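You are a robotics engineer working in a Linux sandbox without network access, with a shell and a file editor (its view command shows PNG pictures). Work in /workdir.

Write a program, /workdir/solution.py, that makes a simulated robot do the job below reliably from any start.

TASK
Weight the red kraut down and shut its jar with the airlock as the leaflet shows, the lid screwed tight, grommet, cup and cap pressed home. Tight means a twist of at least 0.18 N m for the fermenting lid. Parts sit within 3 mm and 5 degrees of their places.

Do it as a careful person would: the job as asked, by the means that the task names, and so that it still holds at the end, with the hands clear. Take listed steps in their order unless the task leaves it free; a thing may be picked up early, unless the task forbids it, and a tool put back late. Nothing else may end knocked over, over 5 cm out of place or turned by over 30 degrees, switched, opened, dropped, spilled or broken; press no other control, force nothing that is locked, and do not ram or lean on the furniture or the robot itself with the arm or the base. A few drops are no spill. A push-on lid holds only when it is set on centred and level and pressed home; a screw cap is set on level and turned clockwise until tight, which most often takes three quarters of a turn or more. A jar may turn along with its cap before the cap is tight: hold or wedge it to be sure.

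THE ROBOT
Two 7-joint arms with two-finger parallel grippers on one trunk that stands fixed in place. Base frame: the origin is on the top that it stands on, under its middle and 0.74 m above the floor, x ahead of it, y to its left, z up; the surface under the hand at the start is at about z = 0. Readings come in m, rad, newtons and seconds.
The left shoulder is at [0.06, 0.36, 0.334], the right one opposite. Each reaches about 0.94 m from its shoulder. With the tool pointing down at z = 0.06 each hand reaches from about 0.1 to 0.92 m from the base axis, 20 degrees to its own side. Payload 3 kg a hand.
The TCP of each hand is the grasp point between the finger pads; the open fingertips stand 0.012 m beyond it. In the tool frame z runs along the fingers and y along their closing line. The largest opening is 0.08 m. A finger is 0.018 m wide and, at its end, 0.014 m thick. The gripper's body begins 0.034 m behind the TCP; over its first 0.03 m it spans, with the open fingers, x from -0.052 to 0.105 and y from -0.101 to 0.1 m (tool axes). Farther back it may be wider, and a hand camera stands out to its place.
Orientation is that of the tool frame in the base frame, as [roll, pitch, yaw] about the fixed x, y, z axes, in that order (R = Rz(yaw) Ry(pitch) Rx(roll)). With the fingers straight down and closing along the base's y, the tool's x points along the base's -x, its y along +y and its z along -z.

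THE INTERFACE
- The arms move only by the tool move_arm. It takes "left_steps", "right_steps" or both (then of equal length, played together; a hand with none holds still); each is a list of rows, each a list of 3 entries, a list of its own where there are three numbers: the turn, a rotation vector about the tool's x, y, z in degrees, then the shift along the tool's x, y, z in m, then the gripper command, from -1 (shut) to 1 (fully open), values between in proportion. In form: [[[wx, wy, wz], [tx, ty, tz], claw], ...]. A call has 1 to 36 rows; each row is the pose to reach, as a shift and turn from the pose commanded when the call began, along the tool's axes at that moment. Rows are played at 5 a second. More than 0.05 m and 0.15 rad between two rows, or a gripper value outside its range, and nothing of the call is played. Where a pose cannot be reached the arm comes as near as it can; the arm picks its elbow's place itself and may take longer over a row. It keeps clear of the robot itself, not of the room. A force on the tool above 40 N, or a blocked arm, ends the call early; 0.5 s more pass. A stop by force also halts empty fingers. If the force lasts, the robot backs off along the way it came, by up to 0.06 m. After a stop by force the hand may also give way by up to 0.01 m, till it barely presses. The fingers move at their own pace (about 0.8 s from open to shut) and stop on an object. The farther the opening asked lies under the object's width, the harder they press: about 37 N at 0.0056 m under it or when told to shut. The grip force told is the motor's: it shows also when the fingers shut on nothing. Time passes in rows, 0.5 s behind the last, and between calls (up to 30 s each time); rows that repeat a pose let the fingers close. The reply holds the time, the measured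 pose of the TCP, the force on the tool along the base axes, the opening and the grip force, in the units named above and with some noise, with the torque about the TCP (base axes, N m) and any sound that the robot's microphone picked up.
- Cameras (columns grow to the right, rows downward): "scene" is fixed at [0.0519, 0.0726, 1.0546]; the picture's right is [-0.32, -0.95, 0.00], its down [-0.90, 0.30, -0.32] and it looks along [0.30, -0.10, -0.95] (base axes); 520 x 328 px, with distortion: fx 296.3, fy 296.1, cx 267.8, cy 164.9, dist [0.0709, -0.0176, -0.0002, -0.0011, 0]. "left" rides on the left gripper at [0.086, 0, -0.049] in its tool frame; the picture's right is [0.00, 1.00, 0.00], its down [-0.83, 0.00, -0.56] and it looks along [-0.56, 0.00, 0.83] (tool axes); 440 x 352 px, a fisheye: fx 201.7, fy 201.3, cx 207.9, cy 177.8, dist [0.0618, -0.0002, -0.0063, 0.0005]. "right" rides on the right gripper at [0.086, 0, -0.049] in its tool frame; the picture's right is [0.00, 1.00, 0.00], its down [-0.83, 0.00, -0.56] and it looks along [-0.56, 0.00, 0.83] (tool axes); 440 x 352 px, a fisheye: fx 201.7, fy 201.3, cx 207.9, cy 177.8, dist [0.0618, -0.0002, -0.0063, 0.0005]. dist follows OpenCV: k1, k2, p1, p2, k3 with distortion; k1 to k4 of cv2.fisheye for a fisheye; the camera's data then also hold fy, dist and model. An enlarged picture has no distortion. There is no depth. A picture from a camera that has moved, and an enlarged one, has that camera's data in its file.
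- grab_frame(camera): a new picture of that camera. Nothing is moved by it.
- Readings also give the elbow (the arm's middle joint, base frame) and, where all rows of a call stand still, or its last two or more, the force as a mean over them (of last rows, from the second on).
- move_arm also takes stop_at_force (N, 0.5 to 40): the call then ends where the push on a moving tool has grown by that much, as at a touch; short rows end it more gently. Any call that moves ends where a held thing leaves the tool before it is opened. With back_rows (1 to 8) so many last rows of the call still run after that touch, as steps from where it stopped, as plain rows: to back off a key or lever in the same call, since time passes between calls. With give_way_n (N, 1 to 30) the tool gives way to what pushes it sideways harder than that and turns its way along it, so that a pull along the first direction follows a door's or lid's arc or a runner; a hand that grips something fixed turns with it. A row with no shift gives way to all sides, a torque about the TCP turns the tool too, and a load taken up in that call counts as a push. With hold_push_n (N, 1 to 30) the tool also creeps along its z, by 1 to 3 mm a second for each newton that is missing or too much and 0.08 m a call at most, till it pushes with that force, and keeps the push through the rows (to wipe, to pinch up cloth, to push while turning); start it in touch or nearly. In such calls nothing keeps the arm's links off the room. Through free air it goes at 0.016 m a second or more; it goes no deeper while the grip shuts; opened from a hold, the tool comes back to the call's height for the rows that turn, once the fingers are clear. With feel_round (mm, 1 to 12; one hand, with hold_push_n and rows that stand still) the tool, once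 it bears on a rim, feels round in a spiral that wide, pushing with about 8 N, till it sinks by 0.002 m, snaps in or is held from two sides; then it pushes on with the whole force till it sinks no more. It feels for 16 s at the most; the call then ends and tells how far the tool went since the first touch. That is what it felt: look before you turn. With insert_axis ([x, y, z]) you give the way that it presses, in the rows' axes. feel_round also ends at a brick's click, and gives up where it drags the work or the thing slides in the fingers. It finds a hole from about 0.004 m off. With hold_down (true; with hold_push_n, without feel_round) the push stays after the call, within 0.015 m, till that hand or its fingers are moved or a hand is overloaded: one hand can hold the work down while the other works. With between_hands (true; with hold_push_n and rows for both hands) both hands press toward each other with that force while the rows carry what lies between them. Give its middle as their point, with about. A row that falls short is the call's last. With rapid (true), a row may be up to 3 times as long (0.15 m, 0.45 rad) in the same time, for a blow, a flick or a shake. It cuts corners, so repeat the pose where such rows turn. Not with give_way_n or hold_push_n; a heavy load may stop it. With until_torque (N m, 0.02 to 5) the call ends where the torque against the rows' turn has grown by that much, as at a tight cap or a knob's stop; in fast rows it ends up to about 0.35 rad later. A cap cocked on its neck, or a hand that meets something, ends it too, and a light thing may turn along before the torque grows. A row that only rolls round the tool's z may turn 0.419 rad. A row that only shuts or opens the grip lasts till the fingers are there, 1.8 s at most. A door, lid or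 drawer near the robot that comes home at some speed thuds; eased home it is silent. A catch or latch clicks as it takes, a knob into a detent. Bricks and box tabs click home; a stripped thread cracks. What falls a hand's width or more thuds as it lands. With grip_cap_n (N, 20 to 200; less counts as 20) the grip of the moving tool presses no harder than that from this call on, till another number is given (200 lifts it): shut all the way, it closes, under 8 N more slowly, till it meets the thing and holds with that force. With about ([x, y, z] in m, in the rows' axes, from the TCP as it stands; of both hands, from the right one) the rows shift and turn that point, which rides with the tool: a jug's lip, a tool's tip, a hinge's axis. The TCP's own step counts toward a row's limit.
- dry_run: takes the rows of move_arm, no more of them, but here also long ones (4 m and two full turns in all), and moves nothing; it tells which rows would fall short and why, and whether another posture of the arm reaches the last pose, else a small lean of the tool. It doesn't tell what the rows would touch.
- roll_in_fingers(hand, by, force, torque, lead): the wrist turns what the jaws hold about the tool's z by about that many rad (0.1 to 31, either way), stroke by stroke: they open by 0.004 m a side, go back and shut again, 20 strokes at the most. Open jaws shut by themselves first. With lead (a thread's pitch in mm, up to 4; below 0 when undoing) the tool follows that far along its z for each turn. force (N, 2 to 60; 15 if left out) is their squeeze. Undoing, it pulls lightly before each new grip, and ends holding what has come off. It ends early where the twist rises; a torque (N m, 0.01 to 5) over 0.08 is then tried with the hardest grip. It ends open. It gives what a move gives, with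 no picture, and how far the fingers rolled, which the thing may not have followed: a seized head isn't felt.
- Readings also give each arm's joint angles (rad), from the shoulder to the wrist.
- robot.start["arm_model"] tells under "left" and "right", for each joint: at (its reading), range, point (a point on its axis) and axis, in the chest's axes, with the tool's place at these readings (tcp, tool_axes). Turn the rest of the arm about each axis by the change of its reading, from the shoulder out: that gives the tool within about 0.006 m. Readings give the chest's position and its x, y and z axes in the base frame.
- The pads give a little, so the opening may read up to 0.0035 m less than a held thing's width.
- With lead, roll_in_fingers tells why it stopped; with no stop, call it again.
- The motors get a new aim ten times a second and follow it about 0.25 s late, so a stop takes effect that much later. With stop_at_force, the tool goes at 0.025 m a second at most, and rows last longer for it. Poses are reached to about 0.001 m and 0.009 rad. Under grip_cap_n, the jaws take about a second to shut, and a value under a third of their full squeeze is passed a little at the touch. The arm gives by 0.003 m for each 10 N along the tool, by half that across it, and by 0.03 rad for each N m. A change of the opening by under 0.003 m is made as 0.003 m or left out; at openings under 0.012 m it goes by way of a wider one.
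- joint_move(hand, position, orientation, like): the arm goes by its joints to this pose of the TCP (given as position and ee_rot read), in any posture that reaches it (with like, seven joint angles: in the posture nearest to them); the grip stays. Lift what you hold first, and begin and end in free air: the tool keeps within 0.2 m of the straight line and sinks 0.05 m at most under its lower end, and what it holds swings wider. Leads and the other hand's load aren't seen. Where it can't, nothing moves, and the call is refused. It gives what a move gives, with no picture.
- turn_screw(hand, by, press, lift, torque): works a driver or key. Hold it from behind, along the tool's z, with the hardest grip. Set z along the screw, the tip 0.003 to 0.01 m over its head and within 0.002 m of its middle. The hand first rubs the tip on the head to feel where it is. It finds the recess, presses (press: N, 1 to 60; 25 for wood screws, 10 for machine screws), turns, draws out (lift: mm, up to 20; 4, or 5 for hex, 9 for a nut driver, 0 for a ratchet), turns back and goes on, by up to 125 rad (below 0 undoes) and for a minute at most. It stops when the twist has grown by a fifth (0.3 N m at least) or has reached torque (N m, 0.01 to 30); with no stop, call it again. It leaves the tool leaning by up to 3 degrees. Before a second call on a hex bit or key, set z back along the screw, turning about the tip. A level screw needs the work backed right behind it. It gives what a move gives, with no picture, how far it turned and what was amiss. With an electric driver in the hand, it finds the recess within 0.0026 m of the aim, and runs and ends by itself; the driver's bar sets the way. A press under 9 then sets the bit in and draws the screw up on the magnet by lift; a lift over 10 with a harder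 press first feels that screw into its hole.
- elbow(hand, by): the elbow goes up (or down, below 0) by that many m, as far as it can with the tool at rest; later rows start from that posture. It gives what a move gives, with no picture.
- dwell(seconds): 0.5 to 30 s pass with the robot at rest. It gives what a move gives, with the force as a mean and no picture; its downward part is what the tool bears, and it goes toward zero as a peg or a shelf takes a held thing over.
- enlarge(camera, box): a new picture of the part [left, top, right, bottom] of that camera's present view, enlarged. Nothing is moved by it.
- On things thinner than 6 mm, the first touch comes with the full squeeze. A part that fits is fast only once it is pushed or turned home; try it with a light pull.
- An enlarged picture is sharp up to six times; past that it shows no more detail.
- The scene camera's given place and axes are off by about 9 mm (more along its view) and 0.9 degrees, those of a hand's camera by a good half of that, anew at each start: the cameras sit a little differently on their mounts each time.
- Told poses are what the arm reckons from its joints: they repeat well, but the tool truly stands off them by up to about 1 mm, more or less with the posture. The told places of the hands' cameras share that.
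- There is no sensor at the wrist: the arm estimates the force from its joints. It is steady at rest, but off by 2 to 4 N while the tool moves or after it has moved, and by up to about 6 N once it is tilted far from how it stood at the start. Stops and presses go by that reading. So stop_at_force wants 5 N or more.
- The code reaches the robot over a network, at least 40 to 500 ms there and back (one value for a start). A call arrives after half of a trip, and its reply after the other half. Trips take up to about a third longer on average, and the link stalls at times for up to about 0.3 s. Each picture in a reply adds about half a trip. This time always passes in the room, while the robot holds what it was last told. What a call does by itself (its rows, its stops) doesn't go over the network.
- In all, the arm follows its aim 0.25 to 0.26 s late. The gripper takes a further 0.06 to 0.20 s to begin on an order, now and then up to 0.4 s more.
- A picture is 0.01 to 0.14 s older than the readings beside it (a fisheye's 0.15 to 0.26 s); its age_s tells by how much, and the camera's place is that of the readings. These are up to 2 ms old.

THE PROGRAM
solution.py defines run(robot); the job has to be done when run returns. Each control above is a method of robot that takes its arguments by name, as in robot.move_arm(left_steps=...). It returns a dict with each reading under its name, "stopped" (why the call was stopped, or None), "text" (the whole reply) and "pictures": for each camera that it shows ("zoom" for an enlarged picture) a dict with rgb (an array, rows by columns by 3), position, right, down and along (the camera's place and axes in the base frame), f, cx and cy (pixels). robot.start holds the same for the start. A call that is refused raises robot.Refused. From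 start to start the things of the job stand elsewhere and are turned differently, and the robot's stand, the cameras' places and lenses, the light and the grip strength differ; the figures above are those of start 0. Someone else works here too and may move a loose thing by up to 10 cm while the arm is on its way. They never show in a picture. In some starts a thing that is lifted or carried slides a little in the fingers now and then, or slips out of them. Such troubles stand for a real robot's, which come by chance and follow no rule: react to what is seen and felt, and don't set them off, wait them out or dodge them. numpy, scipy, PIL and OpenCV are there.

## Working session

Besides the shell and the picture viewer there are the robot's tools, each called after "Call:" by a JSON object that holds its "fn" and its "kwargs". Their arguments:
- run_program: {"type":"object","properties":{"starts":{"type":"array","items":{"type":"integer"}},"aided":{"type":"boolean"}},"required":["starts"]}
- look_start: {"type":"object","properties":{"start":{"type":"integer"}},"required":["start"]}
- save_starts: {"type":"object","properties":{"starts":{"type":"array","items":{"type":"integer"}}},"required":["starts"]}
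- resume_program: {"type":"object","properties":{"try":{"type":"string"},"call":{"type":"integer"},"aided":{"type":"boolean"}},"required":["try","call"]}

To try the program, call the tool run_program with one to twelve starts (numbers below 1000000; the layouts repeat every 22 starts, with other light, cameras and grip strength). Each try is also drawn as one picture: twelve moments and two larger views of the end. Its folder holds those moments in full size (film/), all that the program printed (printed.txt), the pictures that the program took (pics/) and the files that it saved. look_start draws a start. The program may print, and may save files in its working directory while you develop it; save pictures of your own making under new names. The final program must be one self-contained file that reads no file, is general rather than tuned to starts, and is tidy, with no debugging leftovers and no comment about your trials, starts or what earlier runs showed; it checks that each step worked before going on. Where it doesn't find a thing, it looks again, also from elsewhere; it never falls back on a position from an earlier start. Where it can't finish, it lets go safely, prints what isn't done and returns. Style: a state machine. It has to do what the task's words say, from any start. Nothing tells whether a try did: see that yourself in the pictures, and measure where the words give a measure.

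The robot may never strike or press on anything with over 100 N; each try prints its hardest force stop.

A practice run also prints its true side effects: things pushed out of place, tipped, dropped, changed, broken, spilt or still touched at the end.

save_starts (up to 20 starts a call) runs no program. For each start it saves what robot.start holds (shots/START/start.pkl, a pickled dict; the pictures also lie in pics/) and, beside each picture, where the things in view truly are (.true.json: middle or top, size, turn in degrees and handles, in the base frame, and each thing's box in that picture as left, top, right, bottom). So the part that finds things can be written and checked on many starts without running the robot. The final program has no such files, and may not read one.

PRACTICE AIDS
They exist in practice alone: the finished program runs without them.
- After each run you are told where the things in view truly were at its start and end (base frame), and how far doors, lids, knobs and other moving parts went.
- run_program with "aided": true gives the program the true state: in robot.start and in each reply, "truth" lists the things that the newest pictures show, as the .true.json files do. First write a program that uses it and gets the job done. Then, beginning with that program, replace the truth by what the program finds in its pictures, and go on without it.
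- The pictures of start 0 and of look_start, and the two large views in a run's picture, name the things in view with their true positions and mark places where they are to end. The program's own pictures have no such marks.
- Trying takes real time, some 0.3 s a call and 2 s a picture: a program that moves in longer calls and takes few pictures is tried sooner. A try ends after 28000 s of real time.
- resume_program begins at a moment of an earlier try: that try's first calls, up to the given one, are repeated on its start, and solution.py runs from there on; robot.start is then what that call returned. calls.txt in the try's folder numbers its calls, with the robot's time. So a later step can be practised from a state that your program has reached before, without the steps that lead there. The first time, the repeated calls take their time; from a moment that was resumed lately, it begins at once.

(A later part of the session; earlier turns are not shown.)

Call:
{"fn": "run_program", "kwargs": {"starts": [24,25,27,28,29,31,34,36], "aided": true}}

```text
start 24: the program ran to its end; ended at 876 s after 635 calls; force stops 0; side effects: none; picture: runs/030_start24/film.png
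truly, at the start (base frame, m): kraut jar middle [0.204, -0.007, 0.061], turned 174.0 degrees; packing disc middle [0.219, 0.322, 0.025], turned 67.0 degrees; pickling weight middle [0.347, 0.315, 0.024], turned 78.0 degrees; jar seal middle [0.309, 0.186, 0.015], turned 65.0 degrees; airlock bell middle [0.311, -0.355, 0.019], turned 94.0 degrees; fermenting lid middle [0.24, -0.2, 0.03], turned -90.0 degrees; rubber grommet middle [0.432, -0.11, 0.01], turned 85.0 degrees; airlock cup middle [0.334, -0.3, 0.028], turned 104.0 degrees; airlock cap middle [0.369, -0.141, 0.023], turned -10.0 degrees; kraut jar leaflet middle [0.59, 0.0, 0.133], turned -90.0 degrees; kraut jar parts board middle [0.315, -0.23, 0.015], turned -90.0 degrees; blue t-shirt middle [0.285, -0.566, 0.028], its own corners (two of the hem, then the upper outer ends) [[0.222, -0.548, 0.002], [0.251, -0.635, 0.002], [0.281, -0.662, 0.001], [0.241, -0.484, 0.001]], the middle of its top edge [0.385, -0.587, 0.002], 20% lying open
truly, at the end (base frame, m): kraut jar middle [0.205, -0.008, 0.061], turned 174.0 degrees; packing disc middle [0.205, -0.008, 0.103], turned 151.0 degrees; pickling weight middle [0.205, -0.007, 0.106], turned 54.0 degrees; airlock bell middle [0.205, -0.008, 0.191], turned 128.0 degrees; fermenting lid middle [0.205, -0.008, 0.128], turned 122.0 degrees; rubber grommet middle [0.205, -0.008, 0.148], turned 51.0 degrees; airlock cup middle [0.205, -0.008, 0.174], turned -1.0 degrees; airlock cap middle [0.205, -0.008, 0.204], turned -10.0 degrees; blue t-shirt middle [0.285, -0.566, 0.028], its own corners (two of the hem, then the upper outer ends) [[0.222, -0.548, 0.002], [0.251, -0.635, 0.002], [0.281, -0.662, 0.001], [0.241, -0.484, 0.001]], the middle of its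 top edge [0.385, -0.587, 0.002], 20% lying open; kraut jar parts board middle [0.315, -0.23, 0.015], turned -90.0 degrees; kraut jar parts board middle [0.301, 0.227, 0.005], turned -93.0 degrees
Done: the kraut is weighted down and the jar is shut with its airlock.
calls 635 cpu 87

start 25: the program ran to its end; ended at 1133 s after 762 calls; force stops 0; side effects: none; picture: runs/030_start25/film.png
truly, at the start (base frame, m): kraut jar middle [0.346, -0.004, 0.061], turned 89.0 degrees; packing disc middle [0.154, 0.239, 0.023], turned -102.0 degrees; pickling weight middle [0.291, 0.327, 0.024], turned 158.0 degrees; jar seal middle [0.349, 0.195, 0.015], turned -156.0 degrees; airlock bell middle [0.376, -0.231, 0.029], turned -143.0 degrees; fermenting lid middle [0.271, -0.177, 0.03], turned -155.0 degrees; rubber grommet middle [0.336, -0.291, 0.02], turned 158.0 degrees; airlock cup middle [0.359, -0.352, 0.024], turned -90.0 degrees; airlock cap middle [0.467, -0.335, 0.019], turned 145.0 degrees; kraut jar leaflet middle [0.587, -0.022, 0.133], turned -89.0 degrees; kraut jar parts board middle [0.315, -0.23, 0.015], turned -90.0 degrees; blue t-shirt middle [0.285, -0.566, 0.028], its own corners (two of the hem, then the upper outer ends) [[0.222, -0.548, 0.002], [0.251, -0.635, 0.002], [0.281, -0.662, 0.001], [0.241, -0.484, 0.001]], the middle of its top edge [0.385, -0.587, 0.002], 20% lying open; kraut jar parts board middle [0.315, 0.23, 0.005], turned -90.0 degrees
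truly, at the end (base frame, m): kraut jar middle [0.347, -0.004, 0.061], turned 90.0 degrees; packing disc middle [0.347, -0.004, 0.103], turned 46.0 degrees; pickling weight middle [0.347, -0.004, 0.106], turned 149.0 degrees; fermenting lid middle [0.347, -0.004, 0.128], turned 62.0 degrees; rubber grommet middle [0.347, -0.004, 0.148], turned 124.0 degrees; airlock cup middle [0.347, -0.004, 0.174], turned -36.0 degrees; airlock cap middle [0.347, -0.004, 0.204], turned -165.0 degrees; blue t-shirt middle [0.285, -0.566, 0.028], its own corners (two of the hem, then the upper outer ends) [[0.222, -0.548, 0.002], [0.251, -0.635, 0.002], [0.281, -0.662, 0.001], [0.241, -0.484, 0.001]], the middle of its top edge [0.385, -0.587, 0.002], 20% lying open; kraut jar parts board middle [0.315, 0.23, 0.005], turned -90.0 degrees; kraut jar parts board middle [0.315, -0.23, 0.015], turned -90.0 degrees
grommet: it does not go down to its seat
grommet: it does not go down to its seat
grommet: it does not go down to its seat
grommet: it does not go down to its seat
grommet: it does not go down to its seat
Done: the kraut is weighted down and the jar is shut with its airlock.
calls 762 cpu 114

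start 27: the program ran to its end; ended at 1281 s after 858 calls; force stops 2, the hardest at 40 N; side effects: none; picture: runs/030_start27/film.png
truly, at the start (base frame, m): kraut jar middle [0.219, 0.024, 0.061], turned 87.0 degrees; packing disc middle [0.169, 0.258, 0.025], turned -117.0 degrees; pickling weight middle [0.293, 0.338, 0.024], turned -106.0 degrees; jar seal middle [0.314, 0.201, 0.015], turned -80.0 degrees; airlock bell middle [0.425, -0.098, 0.01], turned -8.0 degrees; fermenting lid middle [0.265, -0.196, 0.03], turned 38.0 degrees; rubber grommet middle [0.478, -0.251, 0.01], turned -113.0 degrees; airlock cup middle [0.282, -0.328, 0.028], turned 12.0 degrees; airlock cap middle [0.434, -0.324, 0.023], turned 76.0 degrees; kraut jar leaflet middle [0.58, 0.009, 0.133], turned -93.0 degrees; kraut jar parts board middle [0.315, -0.23, 0.015], turned -90.0 degrees
truly, at the end (base frame, m): kraut jar middle [0.222, 0.021, 0.061], turned 80.0 degrees; packing disc middle [0.222, 0.021, 0.103], turned -81.0 degrees; pickling weight middle [0.223, 0.022, 0.106], turned -93.0 degrees; airlock bell middle [0.341, 0.258, 0.02], turned 170.0 degrees; fermenting lid middle [0.222, 0.021, 0.128], turned -78.0 degrees; rubber grommet middle [0.222, 0.021, 0.149], turned 116.0 degrees; airlock cup middle [0.222, 0.021, 0.174], turned -20.0 degrees; airlock cap middle [0.434, -0.324, 0.023], turned 76.0 degrees; blue t-shirt middle [0.285, -0.566, 0.028], its own corners (two of the hem, then the upper outer ends) [[0.222, -0.548, 0.002], [0.251, -0.635, 0.002], [0.281, -0.662, 0.001], [0.241, -0.484, 0.001]], the middle of its top edge [0.385, -0.587, 0.002], 20% lying open; kraut jar parts board middle [0.315, -0.23, 0.015], turned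 -90.0 degrees; kraut jar parts board middle [0.286, 0.274, 0.005], turned -88.0 degrees
grommet: it slipped out of the fingers
bell: it slipped out of the fingers
bell: it does not go down to its seat
bell: it does not go down to its seat
bell: it does not go down to its seat
bell: the jar has been moved
bell: the jar has been moved
bell: the jar is not found
bell: the jar has been moved
bell: the jar has been moved
bell: the jar has been moved
bell: the lid is not made out
bell: the jar is not found
Not done: bell, cap
calls 858 cpu 164

start 28: the program ran to its end; ended at 1254 s after 822 calls; force stops 0; side effects: none; picture: runs/030_start28/film.png
truly, at the start (base frame, m): kraut jar middle [0.202, -0.067, 0.061], turned 83.0 degrees; packing disc middle [0.328, 0.098, 0.025], turned 67.0 degrees; pickling weight middle [0.199, 0.193, 0.024], turned -76.0 degrees; jar seal middle [0.399, 0.247, 0.015], turned 179.0 degrees; airlock bell middle [0.3, -0.462, 0.009], turned -179.0 degrees; fermenting lid middle [0.24, -0.3, 0.03], turned -90.0 degrees; rubber grommet middle [0.432, -0.252, 0.02], turned 28.0 degrees; airlock cup middle [0.356, -0.31, 0.028], turned -154.0 degrees; airlock cap middle [0.337, -0.258, 0.023], turned 1.0 degrees; kraut jar leaflet middle [0.587, -0.077, 0.133], turned -88.0 degrees; blue t-shirt middle [0.285, -0.666, 0.028], its own corners (two of the hem, then the upper outer ends) [[0.222, -0.648, 0.002], [0.251, -0.735, 0.002], [0.281, -0.762, 0.001], [0.241, -0.584, 0.001]], the middle of its top edge [0.385, -0.687, 0.002], 20% lying open
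truly, at the end (base frame, m): kraut jar middle [0.203, -0.069, 0.061], turned 84.0 degrees; packing disc middle [0.203, -0.069, 0.103], turned 121.0 degrees; airlock bell middle [0.204, -0.069, 0.191], turned 95.0 degrees; fermenting lid middle [0.203, -0.069, 0.128], turned 69.0 degrees; rubber grommet middle [0.203, -0.07, 0.148], turned -21.0 degrees; airlock cup middle [0.203, -0.07, 0.174], turned 32.0 degrees; airlock cap middle [0.203, -0.07, 0.204], turned 41.0 degrees; kraut jar parts board middle [0.315, -0.33, 0.015], turned -90.0 degrees; blue t-shirt middle [0.285, -0.666, 0.028], its own corners (two of the hem, then the upper outer ends) [[0.222, -0.648, 0.002], [0.251, -0.735, 0.002], [0.281, -0.762, 0.001], [0.241, -0.584, 0.001]], the middle of its top edge [0.385, -0.687, 0.002], 20% lying open
cup: there is no room to grip it
bell: the fingers did not close on it
bell: no hand can get there
bell: it does not go down to its seat
bell: it does not go down to its seat
Done: the kraut is weighted down and the jar is shut with its airlock.
calls 822 cpu 168

start 29: the program ran to its end; ended at 909 s after 597 calls; force stops 0; side effects: none; picture: runs/030_start29/film.png
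truly, at the start (base frame, m): kraut jar middle [0.312, 0.011, 0.061], turned 165.0 degrees; packing disc middle [0.191, 0.287, 0.025], turned 105.0 degrees; pickling weight middle [0.155, 0.182, 0.022], turned -93.0 degrees; jar seal middle [0.339, 0.224, 0.015], turned 116.0 degrees; airlock bell middle [0.447, -0.154, 0.029], turned 75.0 degrees; fermenting lid middle [0.24, -0.2, 0.03], turned -90.0 degrees; rubber grommet middle [0.344, -0.322, 0.02], turned -167.0 degrees; airlock cup middle [0.359, -0.21, 0.028], turned -47.0 degrees; airlock cap middle [0.457, -0.264, 0.023], turned -52.0 degrees; kraut jar leaflet middle [0.57, 0.0, 0.133], turned -90.0 degrees; kraut jar parts board middle [0.315, -0.23, 0.015], turned -90.0 degrees; kraut jar parts board middle [0.315, 0.23, 0.005], turned -90.0 degrees
truly, at the end (base frame, m): kraut jar middle [0.313, 0.011, 0.061], turned 166.0 degrees; packing disc middle [0.314, 0.011, 0.103], turned -172.0 degrees; pickling weight middle [0.314, 0.011, 0.106], turned -74.0 degrees; airlock bell middle [0.313, 0.01, 0.191], turned 75.0 degrees; fermenting lid middle [0.313, 0.011, 0.128], turned 144.0 degrees; rubber grommet middle [0.313, 0.011, 0.148], turned -132.0 degrees; airlock cup middle [0.313, 0.011, 0.174], turned -39.0 degrees; airlock cap middle [0.313, 0.011, 0.204], turned -22.0 degrees; blue t-shirt middle [0.285, -0.566, 0.028], its own corners (two of the hem, then the upper outer ends) [[0.222, -0.548, 0.002], [0.251, -0.635, 0.002], [0.281, -0.662, 0.001], [0.241, -0.484, 0.001]], the middle of its top edge [0.385, -0.587, 0.002], 20% lying open; kraut jar parts board middle [0.315, -0.23, 0.015], turned -90.0 degrees; kraut jar parts board middle [0.315, 0.23, 0.005], turned -90.0 degrees
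Done: the kraut is weighted down and the jar is shut with its airlock.
calls 597 cpu 89

start 31: the program ran to its end; ended at 891 s after 641 calls; force stops 0; side effects: none; picture: runs/030_start31/film.png
truly, at the start (base frame, m): kraut jar middle [0.307, 0.003, 0.061], turned -76.0 degrees; packing disc middle [0.159, 0.237, 0.025], turned -82.0 degrees; pickling weight middle [0.281, 0.353, 0.024], turned -66.0 degrees; jar seal middle [0.359, 0.192, 0.015], turned 177.0 degrees; airlock bell middle [0.35, -0.307, 0.029], turned -72.0 degrees; fermenting lid middle [0.246, -0.175, 0.03], turned -178.0 degrees; rubber grommet middle [0.261, -0.344, 0.02], turned 163.0 degrees; airlock cup middle [0.367, -0.064, 0.018], turned -111.0 degrees; airlock cap middle [0.407, -0.27, 0.023], turned 84.0 degrees; kraut jar leaflet middle [0.591, 0.02, 0.133], turned -90.0 degrees; kraut jar parts board middle [0.309, -0.238, 0.015], turned -89.0 degrees; blue t-shirt middle [0.285, -0.566, 0.028], its own corners (two of the hem, then the upper outer ends) [[0.222, -0.548, 0.002], [0.251, -0.635, 0.002], [0.281, -0.662, 0.001], [0.241, -0.484, 0.001]], the middle of its top edge [0.385, -0.587, 0.002], 20% lying open
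truly, at the end (base frame, m): kraut jar middle [0.308, 0.003, 0.061], turned -74.0 degrees; packing disc middle [0.308, 0.003, 0.103], turned -45.0 degrees; pickling weight middle [0.308, 0.004, 0.106], turned -94.0 degrees; airlock bell middle [0.308, 0.003, 0.191], turned -14.0 degrees; fermenting lid middle [0.308, 0.003, 0.128], turned -9.0 degrees; rubber grommet middle [0.308, 0.003, 0.149], turned 61.0 degrees; airlock cup middle [0.308, 0.003, 0.174], turned -37.0 degrees; airlock cap middle [0.308, 0.003, 0.204], turned 89.0 degrees; blue t-shirt middle [0.285, -0.566, 0.028], its own corners (two of the hem, then the upper outer ends) [[0.222, -0.548, 0.002], [0.251, -0.635, 0.002], [0.281, -0.662, 0.001], [0.241, -0.484, 0.001]], the middle of its top edge [0.385, -0.587, 0.002], 20% lying open; kraut jar parts board middle [0.3, 0.26, 0.005], turned -83.0 degrees; kraut jar parts board middle [0.309, -0.238, 0.015], turned -89.0 degrees
bell: it slipped out of the fingers
Done: the kraut is weighted down and the jar is shut with its airlock.
calls 641 cpu 99

start 34: the program ran to its end; ended at 1127 s after 760 calls; force stops 0; side effects: none; picture: runs/030_start34/film.png
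truly, at the start (base frame, m): kraut jar middle [0.275, 0.05, 0.061], turned -90.0 degrees; packing disc middle [0.216, 0.181, 0.025], turned -116.0 degrees; pickling weight middle [0.344, 0.352, 0.024], turned -159.0 degrees; jar seal middle [0.395, 0.24, 0.015], turned -90.0 degrees; airlock bell middle [0.417, -0.217, 0.029], turned -114.0 degrees; fermenting lid middle [0.24, -0.15, 0.03], turned -90.0 degrees; rubber grommet middle [0.353, -0.243, 0.02], turned -30.0 degrees; airlock cup middle [0.363, -0.188, 0.028], turned -79.0 degrees; airlock cap middle [0.379, -0.075, 0.023], turned 91.0 degrees; kraut jar leaflet middle [0.584, 0.06, 0.133], turned -89.0 degrees; kraut jar parts board middle [0.315, -0.18, 0.015], turned -90.0 degrees; kraut jar parts board middle [0.315, 0.28, 0.005], turned -90.0 degrees
truly, at the end (base frame, m): kraut jar middle [0.267, 0.034, 0.061], turned -100.0 degrees; packing disc middle [0.268, 0.034, 0.103], turned -130.0 degrees; pickling weight middle [0.268, 0.035, 0.106], turned -94.0 degrees; airlock bell middle [0.417, -0.217, 0.029], turned -114.0 degrees; fermenting lid middle [0.267, 0.034, 0.128], turned 151.0 degrees; rubber grommet middle [0.353, -0.243, 0.02], turned -30.0 degrees; airlock cup middle [0.36, -0.189, 0.027], turned -165.0 degrees; airlock cap middle [0.379, -0.075, 0.023], turned 91.0 degrees; blue t-shirt middle [0.285, -0.516, 0.028], its own corners (two of the hem, then the upper outer ends) [[0.222, -0.498, 0.002], [0.251, -0.585, 0.002], [0.281, -0.612, 0.001], [0.241, -0.434, 0.001]], the middle of its top edge [0.385, -0.537, 0.002], 20% lying open; kraut jar parts board middle [0.315, 0.28, 0.005], turned -90.0 degrees
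lid: it does not sit as it should
lid: it is stuck where it is
lid: it is stuck where it is
lid: it is stuck where it is
lid: it is stuck where it is
lid: it is stuck where it is
lid: it is stuck where it is
lid: it is stuck where it is
lid: it is stuck where it is
lid: it is stuck where it is
lid: it is stuck where it is
lid: it is stuck where it is
lid: it is stuck where it is
lid: it is stuck where it is
lid: it is stuck where it is
Not done: lid, grommet, cup, bell, cap
calls 760 cpu 166

start 36: the program ran to its end; ended at 1011 s after 710 calls; force stops 2, the hardest at 90 N; side effects: none; picture: runs/030_start36/film.png
truly, at the start (base frame, m): kraut jar middle [0.257, -0.108, 0.061], turned -90.0 degrees; packing disc middle [0.362, 0.226, 0.025], turned -27.0 degrees; pickling weight middle [0.214, 0.227, 0.024], turned -71.0 degrees; jar seal middle [0.352, 0.036, 0.015], turned 2.0 degrees; airlock bell middle [0.416, -0.237, 0.029], turned 93.0 degrees; fermenting lid middle [0.288, -0.241, 0.03], turned 89.0 degrees; rubber grommet middle [0.285, -0.408, 0.02], turned -123.0 degrees; airlock cup middle [0.569, -0.413, 0.017], turned -177.0 degrees; airlock cap middle [0.361, -0.346, 0.023], turned -146.0 degrees; kraut jar leaflet middle [0.582, -0.16, 0.133], turned -88.0 degrees; kraut jar parts board middle [0.315, -0.33, 0.015], turned -90.0 degrees; blue t-shirt middle [0.285, -0.666, 0.028], its own corners (two of the hem, then the upper outer ends) [[0.222, -0.648, 0.002], [0.251, -0.735, 0.002], [0.281, -0.762, 0.001], [0.241, -0.584, 0.001]], the middle of its top edge [0.385, -0.687, 0.002], 20% lying open
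truly, at the end (base frame, m): kraut jar middle [0.257, -0.108, 0.061], turned -89.0 degrees; airlock bell middle [0.257, -0.108, 0.191], turned 103.0 degrees; fermenting lid middle [0.257, -0.108, 0.129], turned -72.0 degrees; rubber grommet middle [0.257, -0.108, 0.149], turned 145.0 degrees; airlock cup middle [0.257, -0.108, 0.174], turned -11.0 degrees; airlock cap middle [0.257, -0.108, 0.204], turned -101.0 degrees; kraut jar parts board middle [0.315, -0.33, 0.015], turned -90.0 degrees; blue t-shirt middle [0.285, -0.666, 0.028], its own corners (two of the hem, then the upper outer ends) [[0.222, -0.648, 0.002], [0.251, -0.735, 0.002], [0.281, -0.762, 0.001], [0.241, -0.584, 0.001]], the middle of its top edge [0.385, -0.687, 0.002], 20% lying open
cup: the right arm was stopped: stopped (right hand): the force on the tool passed its limit at 78 N (the readings are from after the stop); the commanded pose is now the measured one
cup: the right arm was stopped: stopped (right hand): the force on the tool passed its limit at 90 N (the readings are from after the stop); the commanded pose is now the measured one
Done: the kraut is weighted down and the jar is shut with its airlock.
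calls 710 cpu 138
```

```bash
cd /workdir && grep -n "^== \|SITS\|FELT\|LETGO" runs/030_start34/log.txt | sed -n '1,400p' | grep -A40 "== find lid" | head -70 | cut -c1-160
```

```text
164:== find lid cpu39 
175:== pick lid cpu45 
186:== examine lid cpu49 
188:== set_on lid cpu49 
198:   LETGO above seat 6.4 off jar [0.4 0.3] tilt 0.3 lean 0
203:== check lid cpu50 
209:   SITS lid True above seat 6.4 off jar [-1.6  0. ] tilt 0.2
210:== screw lid cpu50 
273:   FELT 0.1
277:== check lid cpu51 
285:   SITS lid False above seat 0.8 off jar [-0.7 -4.5] tilt 0.3
286:   SITS lid False above seat 0.8 off jar [-0.7 -4.5] tilt 0.3
287:== note lid cpu52 it does not sit as it should
288:== recover lid cpu52 
291:== find lid cpu52 
298:   SITS lid False above seat 0.4 off jar [-1.3 -4.5] tilt 0.2
299:== pick lid cpu55 
311:   LETGO above seat -0.0 off jar [-2.6 -5.6] tilt 0.1 lean 0
316:== note lid cpu58 it is stuck where it is
317:== recover lid cpu58 
320:== find lid cpu58 
327:   SITS lid False above seat 0.2 off jar [-2.6 -5.8] tilt 0.1
328:== pick lid cpu61 
337:   LETGO above seat -0.0 off jar [-2.7 -6. ] tilt 0.1 lean 0
342:== note lid cpu64 it is stuck where it is
343:== recover lid cpu64 
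346:== find lid cpu64 
353:   SITS lid False above seat 0.2 off jar [-2.5 -5.7] tilt 0.2
354:== pick lid cpu67 
363:   LETGO above seat 0.3 off jar [-3.3 -6.6] tilt 0.1 lean 0
368:== note lid cpu70 it is stuck where it is
369:== recover lid cpu70 
372:== find lid cpu70 
380:   SITS lid False above seat -0.0 off jar [-3.6 -6.8] tilt 0.1
381:== pick lid cpu73 
391:   LETGO above seat -0.2 off jar [-3.7 -7. ] tilt 0.2 lean 0
396:== note lid cpu77 it is stuck where it is
397:== recover lid cpu77 
400:== find lid cpu77 
408:   SITS lid False above seat 0.3 off jar [-3.6 -6.7] tilt 0.3
409:== pick lid cpu79 
418:   LETGO above seat 0.3 off jar [-4.1 -7.7] tilt 0.2 lean 0
423:== note lid cpu83 it is stuck where it is
424:== recover lid cpu83 
427:== find lid cpu83 
442:   SITS lid False above seat 0.8 off jar [-4.2 -8.3] tilt 0.1
443:== pick lid cpu101 
455:   LETGO above seat 0.3 off jar [-4.7 -8.7] tilt 0.1 lean 0
460:== note lid cpu105 it is stuck where it is
461:== recover lid cpu105 
464:== find lid cpu105 
471:   SITS lid False above seat 0.5 off jar [-4.7 -8.9] tilt 0.4
472:== pick lid cpu107 
481:   LETGO above seat 0.3 off jar [ -5.3 -10.2] tilt 0.1 lean 0
486:== note lid cpu111 it is stuck where it is
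487:== recover lid cpu111 
490:== find lid cpu111 
498:   SITS lid False above seat -0.1 off jar [ -5.2 -10.4] tilt 0.2
499:== pick lid cpu113 
508:   LETGO above seat 0.3 off jar [ -5.6 -10.1] tilt 0.1 lean 0
513:== note lid cpu117 it is stuck where it is
514:== recover lid cpu117 
517:== find lid cpu117 
524:   SITS lid False above seat 0.3 off jar [ -6.1 -10.9] tilt 0.5
525:== pick lid cpu119 
534:   LETGO above seat -0.1 off jar [ -7.4 -12.7] tilt 0.1 lean 0
539:== note lid cpu123 it is stuck where it is
540:== recover lid cpu123 
543:== find lid cpu123 
558:   SITS lid False above seat 0.7 off jar [ -7.3 -13.6] tilt 0.2
```

```bash
cd /workdir && grep -n "passed its limit" runs/030_start36/log.txt runs/030_start27/log.txt | cut -c1-330
```

```text
runs/030_start36/log.txt:346:  #438 t620 r join position=[0.583, -0.435, 0.086] -> [ 574.7 -436.8   93.3] F[ 0.8 -1.1 -0.7] Tz0.15 w79.6 g0 dq 0.17 q[-0.3  0.4  0.1  2.2  0.3  0.7 -2. ] stopped (right hand): the force on the tool passed its limit at 78 N (the readings are from after the stop); the commanded pose is now the measu
runs/030_start36/log.txt:347:== note cup cpu81 the right arm was stopped: stopped (right hand): the force on the tool passed its limit at 78 N (the readings are from after the stop); the commanded pose is now the measured one
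runs/030_start36/log.txt:361:  #451 t644 r join position=[0.583, -0.431, 0.089] -> [ 575.7 -434.8   95.5] F[ 0.2 -0.9  0.1] Tz0.10 w79.6 g0 dq 0.16 q[-0.3  0.4  0.1  2.2  0.3  0.7 -2. ] stopped (right hand): the force on the tool passed its limit at 90 N (the readings are from after the stop); the commanded pose is now the measu
runs/030_start36/log.txt:362:== note cup cpu86 the right arm was stopped: stopped (right hand): the force on the tool passed its limit at 90 N (the readings are from after the stop); the commanded pose is now the measured one
runs/030_start27/log.txt:240:  #309 t458 l move 7r [ 0.  0. 10.] [0.  0.  0.1] c0 until_torque=0.27 -> [220.6  22.4 140.5] F[ 1.6 -1.4  0.1] Tz0.09 w46.6 g30 stopped in row 4 (left hand): the force on the tool passed its limit at 40 N (the readings are from after the stop); the commanded pose is now the measured one
runs/030_start27/log.txt:242:  #313 t462 l move 7r [ 0.  0. 10.] [0.  0.  0.1] c0 until_torque=0.27 -> [221.   22.  140.6] F[ 1.5 -1.2  0.6] Tz-0.04 w46.6 g29 stopped in row 3 (left hand): the force on the tool passed its limit at 40 N (the readings are from after the stop); the commanded pose is now the measured one
```

```bash
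cd /workdir && sed -n '186,300p' runs/030_start34/log.txt | ./sq 190
```

```text
== examine lid cpu49 
 F39 measure lid v[56] foot [ 239.6 -150.3 80.6] tilt 0.6 moved [-0.1 -0. 0.2] 0.4deg q0.89 o0.75 err [-0.2 -0.2 0.6] tilt 0 
== set_on lid cpu49 
 #233 t314 l join -> [318.1 -75.2 194.7] F[ 0.3 0. -1. ] Tz-0.10 w46.9 g33 
 #234 t315 l join -> [361.8 69.7 184.4] F[0.4 0.2 0. ] Tz0.01 w46.9 g33 
 F40 measure jar v[58] foot [275.8 49.6 1. ] tilt 0.2 moved [ 1. -0.4 1. ] 0.2deg q0.60 o0.08 err [ 0.8 -0.2 1. ] tilt 0 
 #239 t318 l move 4r [ 0. -0. -0.1] [ 63.8 -59.9 13.1] c0 -> [275.7 49.7 170.8] F[1. 0.3 0.6] Tz0.10 w46.9 g33 
 F41 measure lid v[59] foot [275.2 50.1 136.4] tilt 0.5 moved [-0.3 0.1 -0.1] 0.6deg q0.75 o0.73 err [0.4 0. 0.4] tilt 0 
 F42 measure jar v[58, 60] foot [275. 49.7 1. ] tilt 0.3 moved [-0.7 0.1 1. ] 0.3deg q0.59 o0.04 err [ 0.3 -0.1 1. ] tilt 0 
 #243 t321 l move 1r [ 0.1 -0.6 -0. ] [ 0.7 -0.2 7.9] c0 -> [274.9 49.2 162.5] F[ 0.5 -0.5 -0.1] Tz0.18 w46.9 g33 
 #245 t323 l move 1r [-0.3 0.4 -0.2] c0 -> [275.9 49.6 163.4] F[ 0.3 -0.3 0.2] Tz0.14 w46.9 g33 
 #247 t326 l move 8r [ 0.4 -0.4 22.7] c0 stop_at_force=7 -> [275.9 49.6 149.9] F[-0.2 -1. 1.9] Tz0.13 w46.9 g33 TOUCH r6
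 LETGO above seat 6.4 off jar [0.4 0.3] tilt 0.3 lean 0
 #248 t327 l move 3r c55 grip_cap_n=200 -> [275.9 49.6 149.8] F[ 0. -0.7 1.7] Tz0.14 w54.8 g0 
 #249 t328 l move 4r [ -0. 0. -25.] c55 -> [275.9 49.9 174.8] F[ 0.2 -0.4 0.2] Tz0.11 w54.8 g0 
 #250 t330 l move 4r [ -0.3 0.2 -60. ] c55 -> [275.2 49.9 234.8] F[ 0.5 -0.5 0.6] Tz0.04 w54.8 g0 
 #251 t331 l move 3r c80 -> [275.2 49.8 234.7] F[ 0.4 -0.4 0.6] Tz0.05 w79.9 g0 
== check lid cpu50 
 #252 t334 l join -> [270.2 18.3 224.4] F[-1.1 -0.8 0.9] Tz-0.09 w79.9 g0 
 #256 t338 l join -> [274.2 28.7 222.5] F[-0.7 -0.7 0.3] Tz-0.18 w79.9 g0 
 #257 t340 l join -> [287.9 37.9 228.3] F[-0.7 0.1 0.7] Tz-0.05 w79.9 g0 
 F43 measure lid v[61, 63] foot [275.1 49.4 115.4] tilt 0.2 moved [ 0. -0.3 0. ] 0.2deg q0.82 o0.94 err [ 0.1 -0.5 0.4] tilt 0 
 F44 measure jar v[62, 64] foot [276.7 49.4 -0. ] tilt 0.2 moved [ 1.6 -0.3 -0. ] 0.2deg q0.59 o0.00 err [ 1.8 -0.8 -0. ] tilt 0 
 SITS lid True above seat 6.4 off jar [-1.6 0. ] tilt 0.2
== screw lid cpu50 
 #261 t343 l join -> [274.8 49.3 197. ] F[-0.4 -0.2 1.4] Tz0.10 w79.9 g0 
 F45 measure lid v[65] foot [275.2 49.9 115.4] tilt 0.1 moved [0.1 0.5 0. ] 0.1deg q0.77 o0.90 err [ 0.2 -0. 0.4] tilt 0 
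 #265 t346 l move 3r c62 -> [274.8 49.3 197. ] F[-0.4 -0.2 1.4] Tz0.10 w61.7 g0 
 #266 t347 l move 1r [-0.1 -0.5 24. ] c62 -> [274.9 49.8 173.5] F[-0.4 0.2 1.7] Tz-0.08 w61.7 g0 
 #268 t351 l move 12r [ 0. 0. 34.] c62 stop_at_force=6 -> [275.3 49.3 147.2] F[ 0.1 -1.3 1.6] Tz-0.11 w61.7 g0 TOUCH r11
 #269 t352 l move 3r c62 -> [275.2 49.3 147.2] F[-0.1 -1. 1.7] Tz-0.11 w61.7 g0 
 #270 t353 l move 1r [-0. -0. -9.] c62 -> [274.8 49.8 156.6] F[ 0.3 -0.3 1.1] Tz-0.04 w61.7 g0 
 #271 t356 l move 13r [ -0. -0. -248.3] c62 -> [274.9 49.7 155.9] F[-0.3 0.7 0.6] Tz-0.08 w61.7 g0 
 #272 t358 l move 5r [-0. -0. 14.] c62 stop_at_force=5 -> [275.2 49.6 147.1] F[-0.5 0.2 0.4] Tz0.04 w61.7 g0 TOUCH r5
 #273 t360 l move 3r c0 grip_cap_n=40 -> [275.1 49.9 147.1] F[0.1 0.3 0.3] Tz-0.08 w47.2 g33 
 #275 t362 l move 1r [-0. -0. 3.8] c0 -> [275.2 49.8 147.1] F[-5.4 5.6 15.5] Tz-0.16 w46.9 g33 
 #277 t364 l move 35r [ 0. 0. 87.] [0. 0. 1.] c0 -> [275.2 49.9 147. ] F[-2.6 0.6 2.2] Tz0.00 w46.9 g33 TORQUE r3
 #279 t366 l move 1r [0. 0. 3.1] c0 -> [275.2 49.8 147. ] F[-5.4 6.2 16.8] Tz-0.10 w46.9 g33 
 #281 t368 l move 1r [0. 0. 0.8] c0 -> [275.1 49.7 147. ] F[-3.9 6.2 15.9] Tz-0.05 w46.9 g33 
 #282 t370 l move 7r [ 0. 0. 10.] [0. 0. 0.1] c0 -> [275.3 49.7 146.9] F[-7.9 8.4 24.9] Tz-0.21 w46.9 g32 
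 #285 t373 l move 1r [-0. -0. -1.2] c0 -> [275.3 49.5 146.9] F[-3.3 1.2 5.1] Tz-0.06 w46.9 g33 
 #286 t375 l move 7r [ 0. 0. 10.] [0. 0. 0.1] c0 -> [275.1 49.5 146.8] F[1.8 3.7 9.6] Tz0.01 w46.9 g33 
 #288 t377 l move 1r [0. 0. 1.9] c0 -> [275.2 49.4 146.8] F[-3.8 8.1 19.9] Tz0.06 w46.9 g32 
 #290 t379 l move 1r [0. 0. 1.] c0 -> [275.2 49.3 146.8] F[-4.9 9.3 23.3] Tz0.00 w46.9 g33 
 #291 t382 l move 7r [ 0. 0. 10.] [0. 0. 0.1] c0 -> [275.3 49.2 146.6] F[-8.9 10.3 35.3] Tz-0.07 w46.9 g32 
 #294 t395 l move 35r [ 0. 0. 87.] [0. 0. 1.] c0 -> [275.7 49. 145.9] F[-2.8 1. 16.1] Tz0.05 w46.9 g32 
 #297 t406 l move 35r [ 0. 0. 87.] [0. 0. 1.] c0 -> [275.7 48.9 145.2] F[-4.2 2.2 18.3] Tz-0.06 w46.9 g32 
 #298 t408 l move 3r c62 -> [275.7 48.9 145.2] F[ 0.1 -0.4 0.9] Tz-0.13 w61.7 g0 
 #299 t408 l move 1r [ 0. 0. -9.] c62 -> [275.4 49.9 147.7] F[0.5 0.5 0.2] Tz-0.07 w61.7 g0 
 #300 t411 l move 11r [ -0. -0. -211.1] c62 -> [275.1 49.4 148.2] F[0. 0.6 1.5] Tz0.02 w61.7 g0 
 #301 t413 l move 5r [-0. 0. 14.] c62 stop_at_force=5 -> [276.2 49.3 144.8] F[-0.2 -0.2 1.7] Tz0.17 w61.7 g0 TOUCH r3
 #302 t414 l move 3r c0 grip_cap_n=40 -> [276.2 49.2 144.9] F[ 2. -0.7 1.2] Tz0.12 w46.9 g33 
 #304 t416 l move 1r [-0. 0. 3.3] c0 -> [276.2 49.2 144.8] F[-5.3 1.7 15.5] Tz-0.10 w46.9 g33 
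 #306 t418 l move 1r [-0. 0. 1.5] c0 -> [276.3 49.2 144.8] F[-1.1 1.3 13.8] Tz-0.01 w46.9 g33 
 #307 t426 l move 35r [ 0. 0. 87.] [0. 0. 1.] c0 -> [276. 48.6 144. ] F[-1.2 0.5 12.2] Tz0.06 w46.9 g32 
 #309 t428 l move 1r [-0. -0. -1.2] c0 -> [276.1 48.6 144. ] F[-0.6 2.8 17. ] Tz0.13 w46.9 g32 
 #311 t430 l move 1r [0. 0. 1.3] c0 -> [276.1 48.6 144. ] F[-6.3 6.6 27. ] Tz-0.18 w46.9 g32 
 #312 t439 l move 35r [ 0. 0. 87.] [0. 0. 1.] c0 -> [275.9 48.6 143.1] F[ 0. -1.9 0.5] Tz-0.06 w46.5 g32 TORQUE r31
 #314 t440 l move 1r [ 0. -0. 3.4] c0 -> [276. 48.5 143.2] F[-4.6 1.4 8.8] Tz-0.08 w46.5 g32 
 #316 t442 l move 1r [ 0. -0. 1.3] c0 -> [276. 48.3 143.2] F[-5.7 3.9 15. ] Tz0.10 w46.5 g31 
 #317 t444 l move 7r [ 0. 0. 10.] [0. 0. 0.1] c0 -> [275.6 48.1 143. ] F[-1.3 4. 18.4] Tz-0.20 w46.5 g32 
 #319 t446 l move 1r [ 0. -0. 2.9] c0 -> [275.5 47.7 142.8] F[-8.2 9.3 33.6] Tz-0.06 w46.5 g32 
 #321 t448 l move 1r [-0. 0. -1.9] c0 -> [275.6 47.6 142.9] F[-5.8 1.9 18.5] Tz-0.14 w46.5 g32 
 #322 t450 l move 7r [ 0. 0. 10.] [0. 0. 0.1] c0 -> [275.5 47.8 142.8] F[-0.1 -2.6 0.9] Tz-0.15 w46.5 g31 TORQUE r5
 #324 t452 l move 1r [ 0. -0. 3.5] c0 -> [275.4 47.8 142.8] F[-4.1 2.6 8.1] Tz-0.07 w46.5 g32 
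 #326 t454 l move 1r [ 0. -0. 1.5] c0 -> [275.3 47.7 142.8] F[-0.9 3.3 16.3] Tz-0.05 w46.5 g31 
 #327 t456 l move 7r [ 0. 0. 10.] [0. 0. 0.1] c0 -> [275.3 47.7 142.6] F[-1.8 5.8 16.6] Tz0.08 w46.5 g32 
 #330 t460 l move 7r [ 0. 0. 10.] [0. 0. 0.1] c0 -> [275.3 47.7 142.5] F[-4. 4.5 17.3] Tz-0.07 w46.5 g32 
 #333 t465 l move 7r [ 0. 0. 10.] [0. 0. 0.1] c0 -> [275.3 47.7 142.4] F[-2.6 5. 16.1] Tz-0.05 w46.5 g31 
 #334 t467 l move 3r c62 -> [275.2 47.7 142.4] F[ 0. -0.1 0.4] Tz-0.05 w61.4 g0 
 #335 t468 l move 1r [ 0. 0. -9.] c62 -> [275.2 47.9 146.6] F[0.2 0.9 1.1] Tz-0.14 w61.4 g0 
 #336 t470 l move 11r [ -0. -0. -207.] c62 -> [275.4 48. 146.3] F[0.8 0.6 1. ] Tz0.04 w61.4 g0 
 #337 t472 l move 5r [ 0. 0. 14.] c62 stop_at_force=5 -> [275.7 47.5 142.7] F[1.2 0.6 1. ] Tz-0.06 w61.7 g0 TOUCH r3
 #338 t473 l move 3r c0 grip_cap_n=40 -> [275.6 47.7 142.7] F[1.8 2.9 1.3] Tz-0.16 w46.5 g33 
 #340 t475 l move 1r [0. 0. 3.9] c0 -> [275.7 47.7 142.7] F[0.9 3.5 8.8] Tz-0.05 w46.5 g33 
 #342 t477 l move 1r [0. 0. 1.7] c0 -> [276. 47.5 142.7] F[-3.7 7. 15. ] Tz-0.11 w46.5 g33 
 #343 t486 l move 35r [ 0. 0. 87.] [0. 0. 1.] c0 -> [276.1 47.8 141.7] F[-2.5 8.2 18.9] Tz-0.05 w46.5 g32 
 #345 t488 l move 1r [-0. -0. -1.] c0 -> [276. 47.8 141.6] F[-5.3 11.4 30.8] Tz0.00 w46.5 g32 
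 #347 t494 l move 35r [ 0. 0. 87.] [0. 0. 1.] c0 -> [276.2 48.2 141.1] F[0.3 2.3 2. ] Tz-0.07 w46.5 g32 TORQUE r21
 #349 t496 l move 1r [ 0. -0. 3.4] c0 -> [276.2 48.2 141.1] F[-2.8 5.1 11.2] Tz-0.08 w46.5 g33 
 #351 t498 l move 1r [ 0. -0. 0.8] c0 -> [276.2 48.1 141.1] F[-3.6 6.3 15. ] Tz-0.11 w46.5 g32 
 #352 t499 l move 7r [ 0. 0. 10.] [0. 0. 0.1] c0 -> [276.1 48.3 141.1] F[-0.9 2.8 5.9] Tz-0.08 w46.5 g32 TORQUE r2
 #354 t501 l move 1r [ 0. -0. 2.9] c0 -> [275.8 47.9 141.1] F[ 0.7 2.4 12.5] Tz-0.36 w46.5 g33 
 #356 t503 l move 1r [-0. 0. -1.2] c0 -> [275.9 47. 141.1] F[-4.1 -1.7 5.8] Tz-0.15 w46.5 g32 
 #357 t506 l move 7r [ 0. 0. 10.] [0. 0. 0.1] c0 -> [276.8 47.3 141.2] F[-4.4 5.9 14.9] Tz-0.15 w46.5 g32 
 #359 t508 l move 1r [ 0. -0. 2.8] c0 -> [276.4 46.8 141.1] F[-4.9 -1.1 15.6] Tz0.14 w46.5 g33 
 #361 t510 l move 7r [ 0. 0. 10.] [0. 0. 0.1] c0 -> [275.9 46.2 141.1] F[ 4.2 -2.5 0.9] Tz0.03 w46.5 g32 TORQUE r2
 FELT 0.1
 #362 t512 l move 3r c62 -> [276. 46.2 141.2] F[0.6 0.7 0.7] Tz-0.15 w62.4 g0 
 #363 t513 l move 3r [ 0. 0.1 -40. ] c62 -> [276. 46.2 181.3] F[0.1 0.1 0.4] Tz-0.04 w62.4 g0 
 #364 t515 l move 3r c80 -> [276.1 46.2 181.2] F[0.1 0.1 0.3] Tz-0.04 w79.9 g0 
== check lid cpu51 
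 #365 t518 l join -> [307. 53.9 224.9] F[0.2 0.9 1.2] Tz0.14 w79.9 g0 
 #369 t522 l join -> [301.8 50.7 223.6] F[0. 0.8 2.2] Tz-0.22 w79.9 g0 
 #370 t524 l join -> [297. 47. 223.9] F[ 1.5 -0.2 1.8] Tz-0.01 w79.9 g0 
 #371 t526 l join -> [291.5 42.5 225.1] F[0.7 0.5 0.6] Tz0.17 w79.9 g0 
 #372 t528 l join -> [284.7 35.8 228.5] F[0.4 0.5 2.3] Tz0.04 w79.9 g0 
 F46 measure lid v[66, 68] foot [276.2 45.4 109.8] tilt 0.3 moved [ 0.9 -4.5 -5.6] 0.4deg q0.82 o0.95 err [ 0.1 -0.5 1.8] tilt 0 
 F47 measure jar v[67, 69] FAILED foot [276.8 49.9 0. ] tilt 0.0 moved 0.0deg q0.32 o0.01 err [0.8 3.9 0. ] tilt 0 
 SITS lid False above seat 0.8 off jar [-0.7 -4.5] tilt 0.3
 SITS lid False above seat 0.8 off jar [-0.7 -4.5] tilt 0.3
== note lid cpu52 it does not sit as it should
== recover lid cpu52 
 #376 t532 l move 5r [ -5.2 0. -59.8] c80 -> [284.7 35.9 289. ] F[-0.6 -0.3 1.2] Tz-0.04 w79.9 g0 
 #377 t533 l move 3r c80 -> [284.8 35.9 288.6] F[-0.6 -0.3 1.3] Tz-0.04 w79.9 g0 
== find lid cpu52 
 #378 t537 l join -> [260.5 31.5 288.3] F[-0.2 0.1 0.2] Tz-0.07 w79.9 g0 
 F48 measure jar v[70] FAILED foot [276.8 49.9 0. ] tilt 0.0 moved 0.0deg q0.21 o0.00 err [0.8 3.9 0. ] tilt 0 
 F49 identify lid v[70] foot [275.8 45.6 110.6] tilt 0.6 moved [-1.9 0.9 1.1] 0.6deg q0.84 o0.90 err [-0.1 -0.2 2.6] tilt 0 margin 389
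 #381 t542 l join -> [279.9 36.7 224.6] F[0.9 0.3 1.1] Tz-0.06 w79.9 g0 
 F50 identify lid v[71, 70] foot [275.5 45.4 109.4] tilt 0.2 moved [-0.4 -0.4 -1.3] 0.2deg q0.82 o0.92 err [-0.5 -0.6 1.4] tilt 0 margin 1036
 SITS lid False above seat 0.4 off jar [-1.3 -4.5] tilt 0.2
== pick lid cpu55 
 #385 t550 l join -> [411.5 246.3 304.1] F[-0.1 0.6 0.9] Tz-0.03 w79.9 g0 
```

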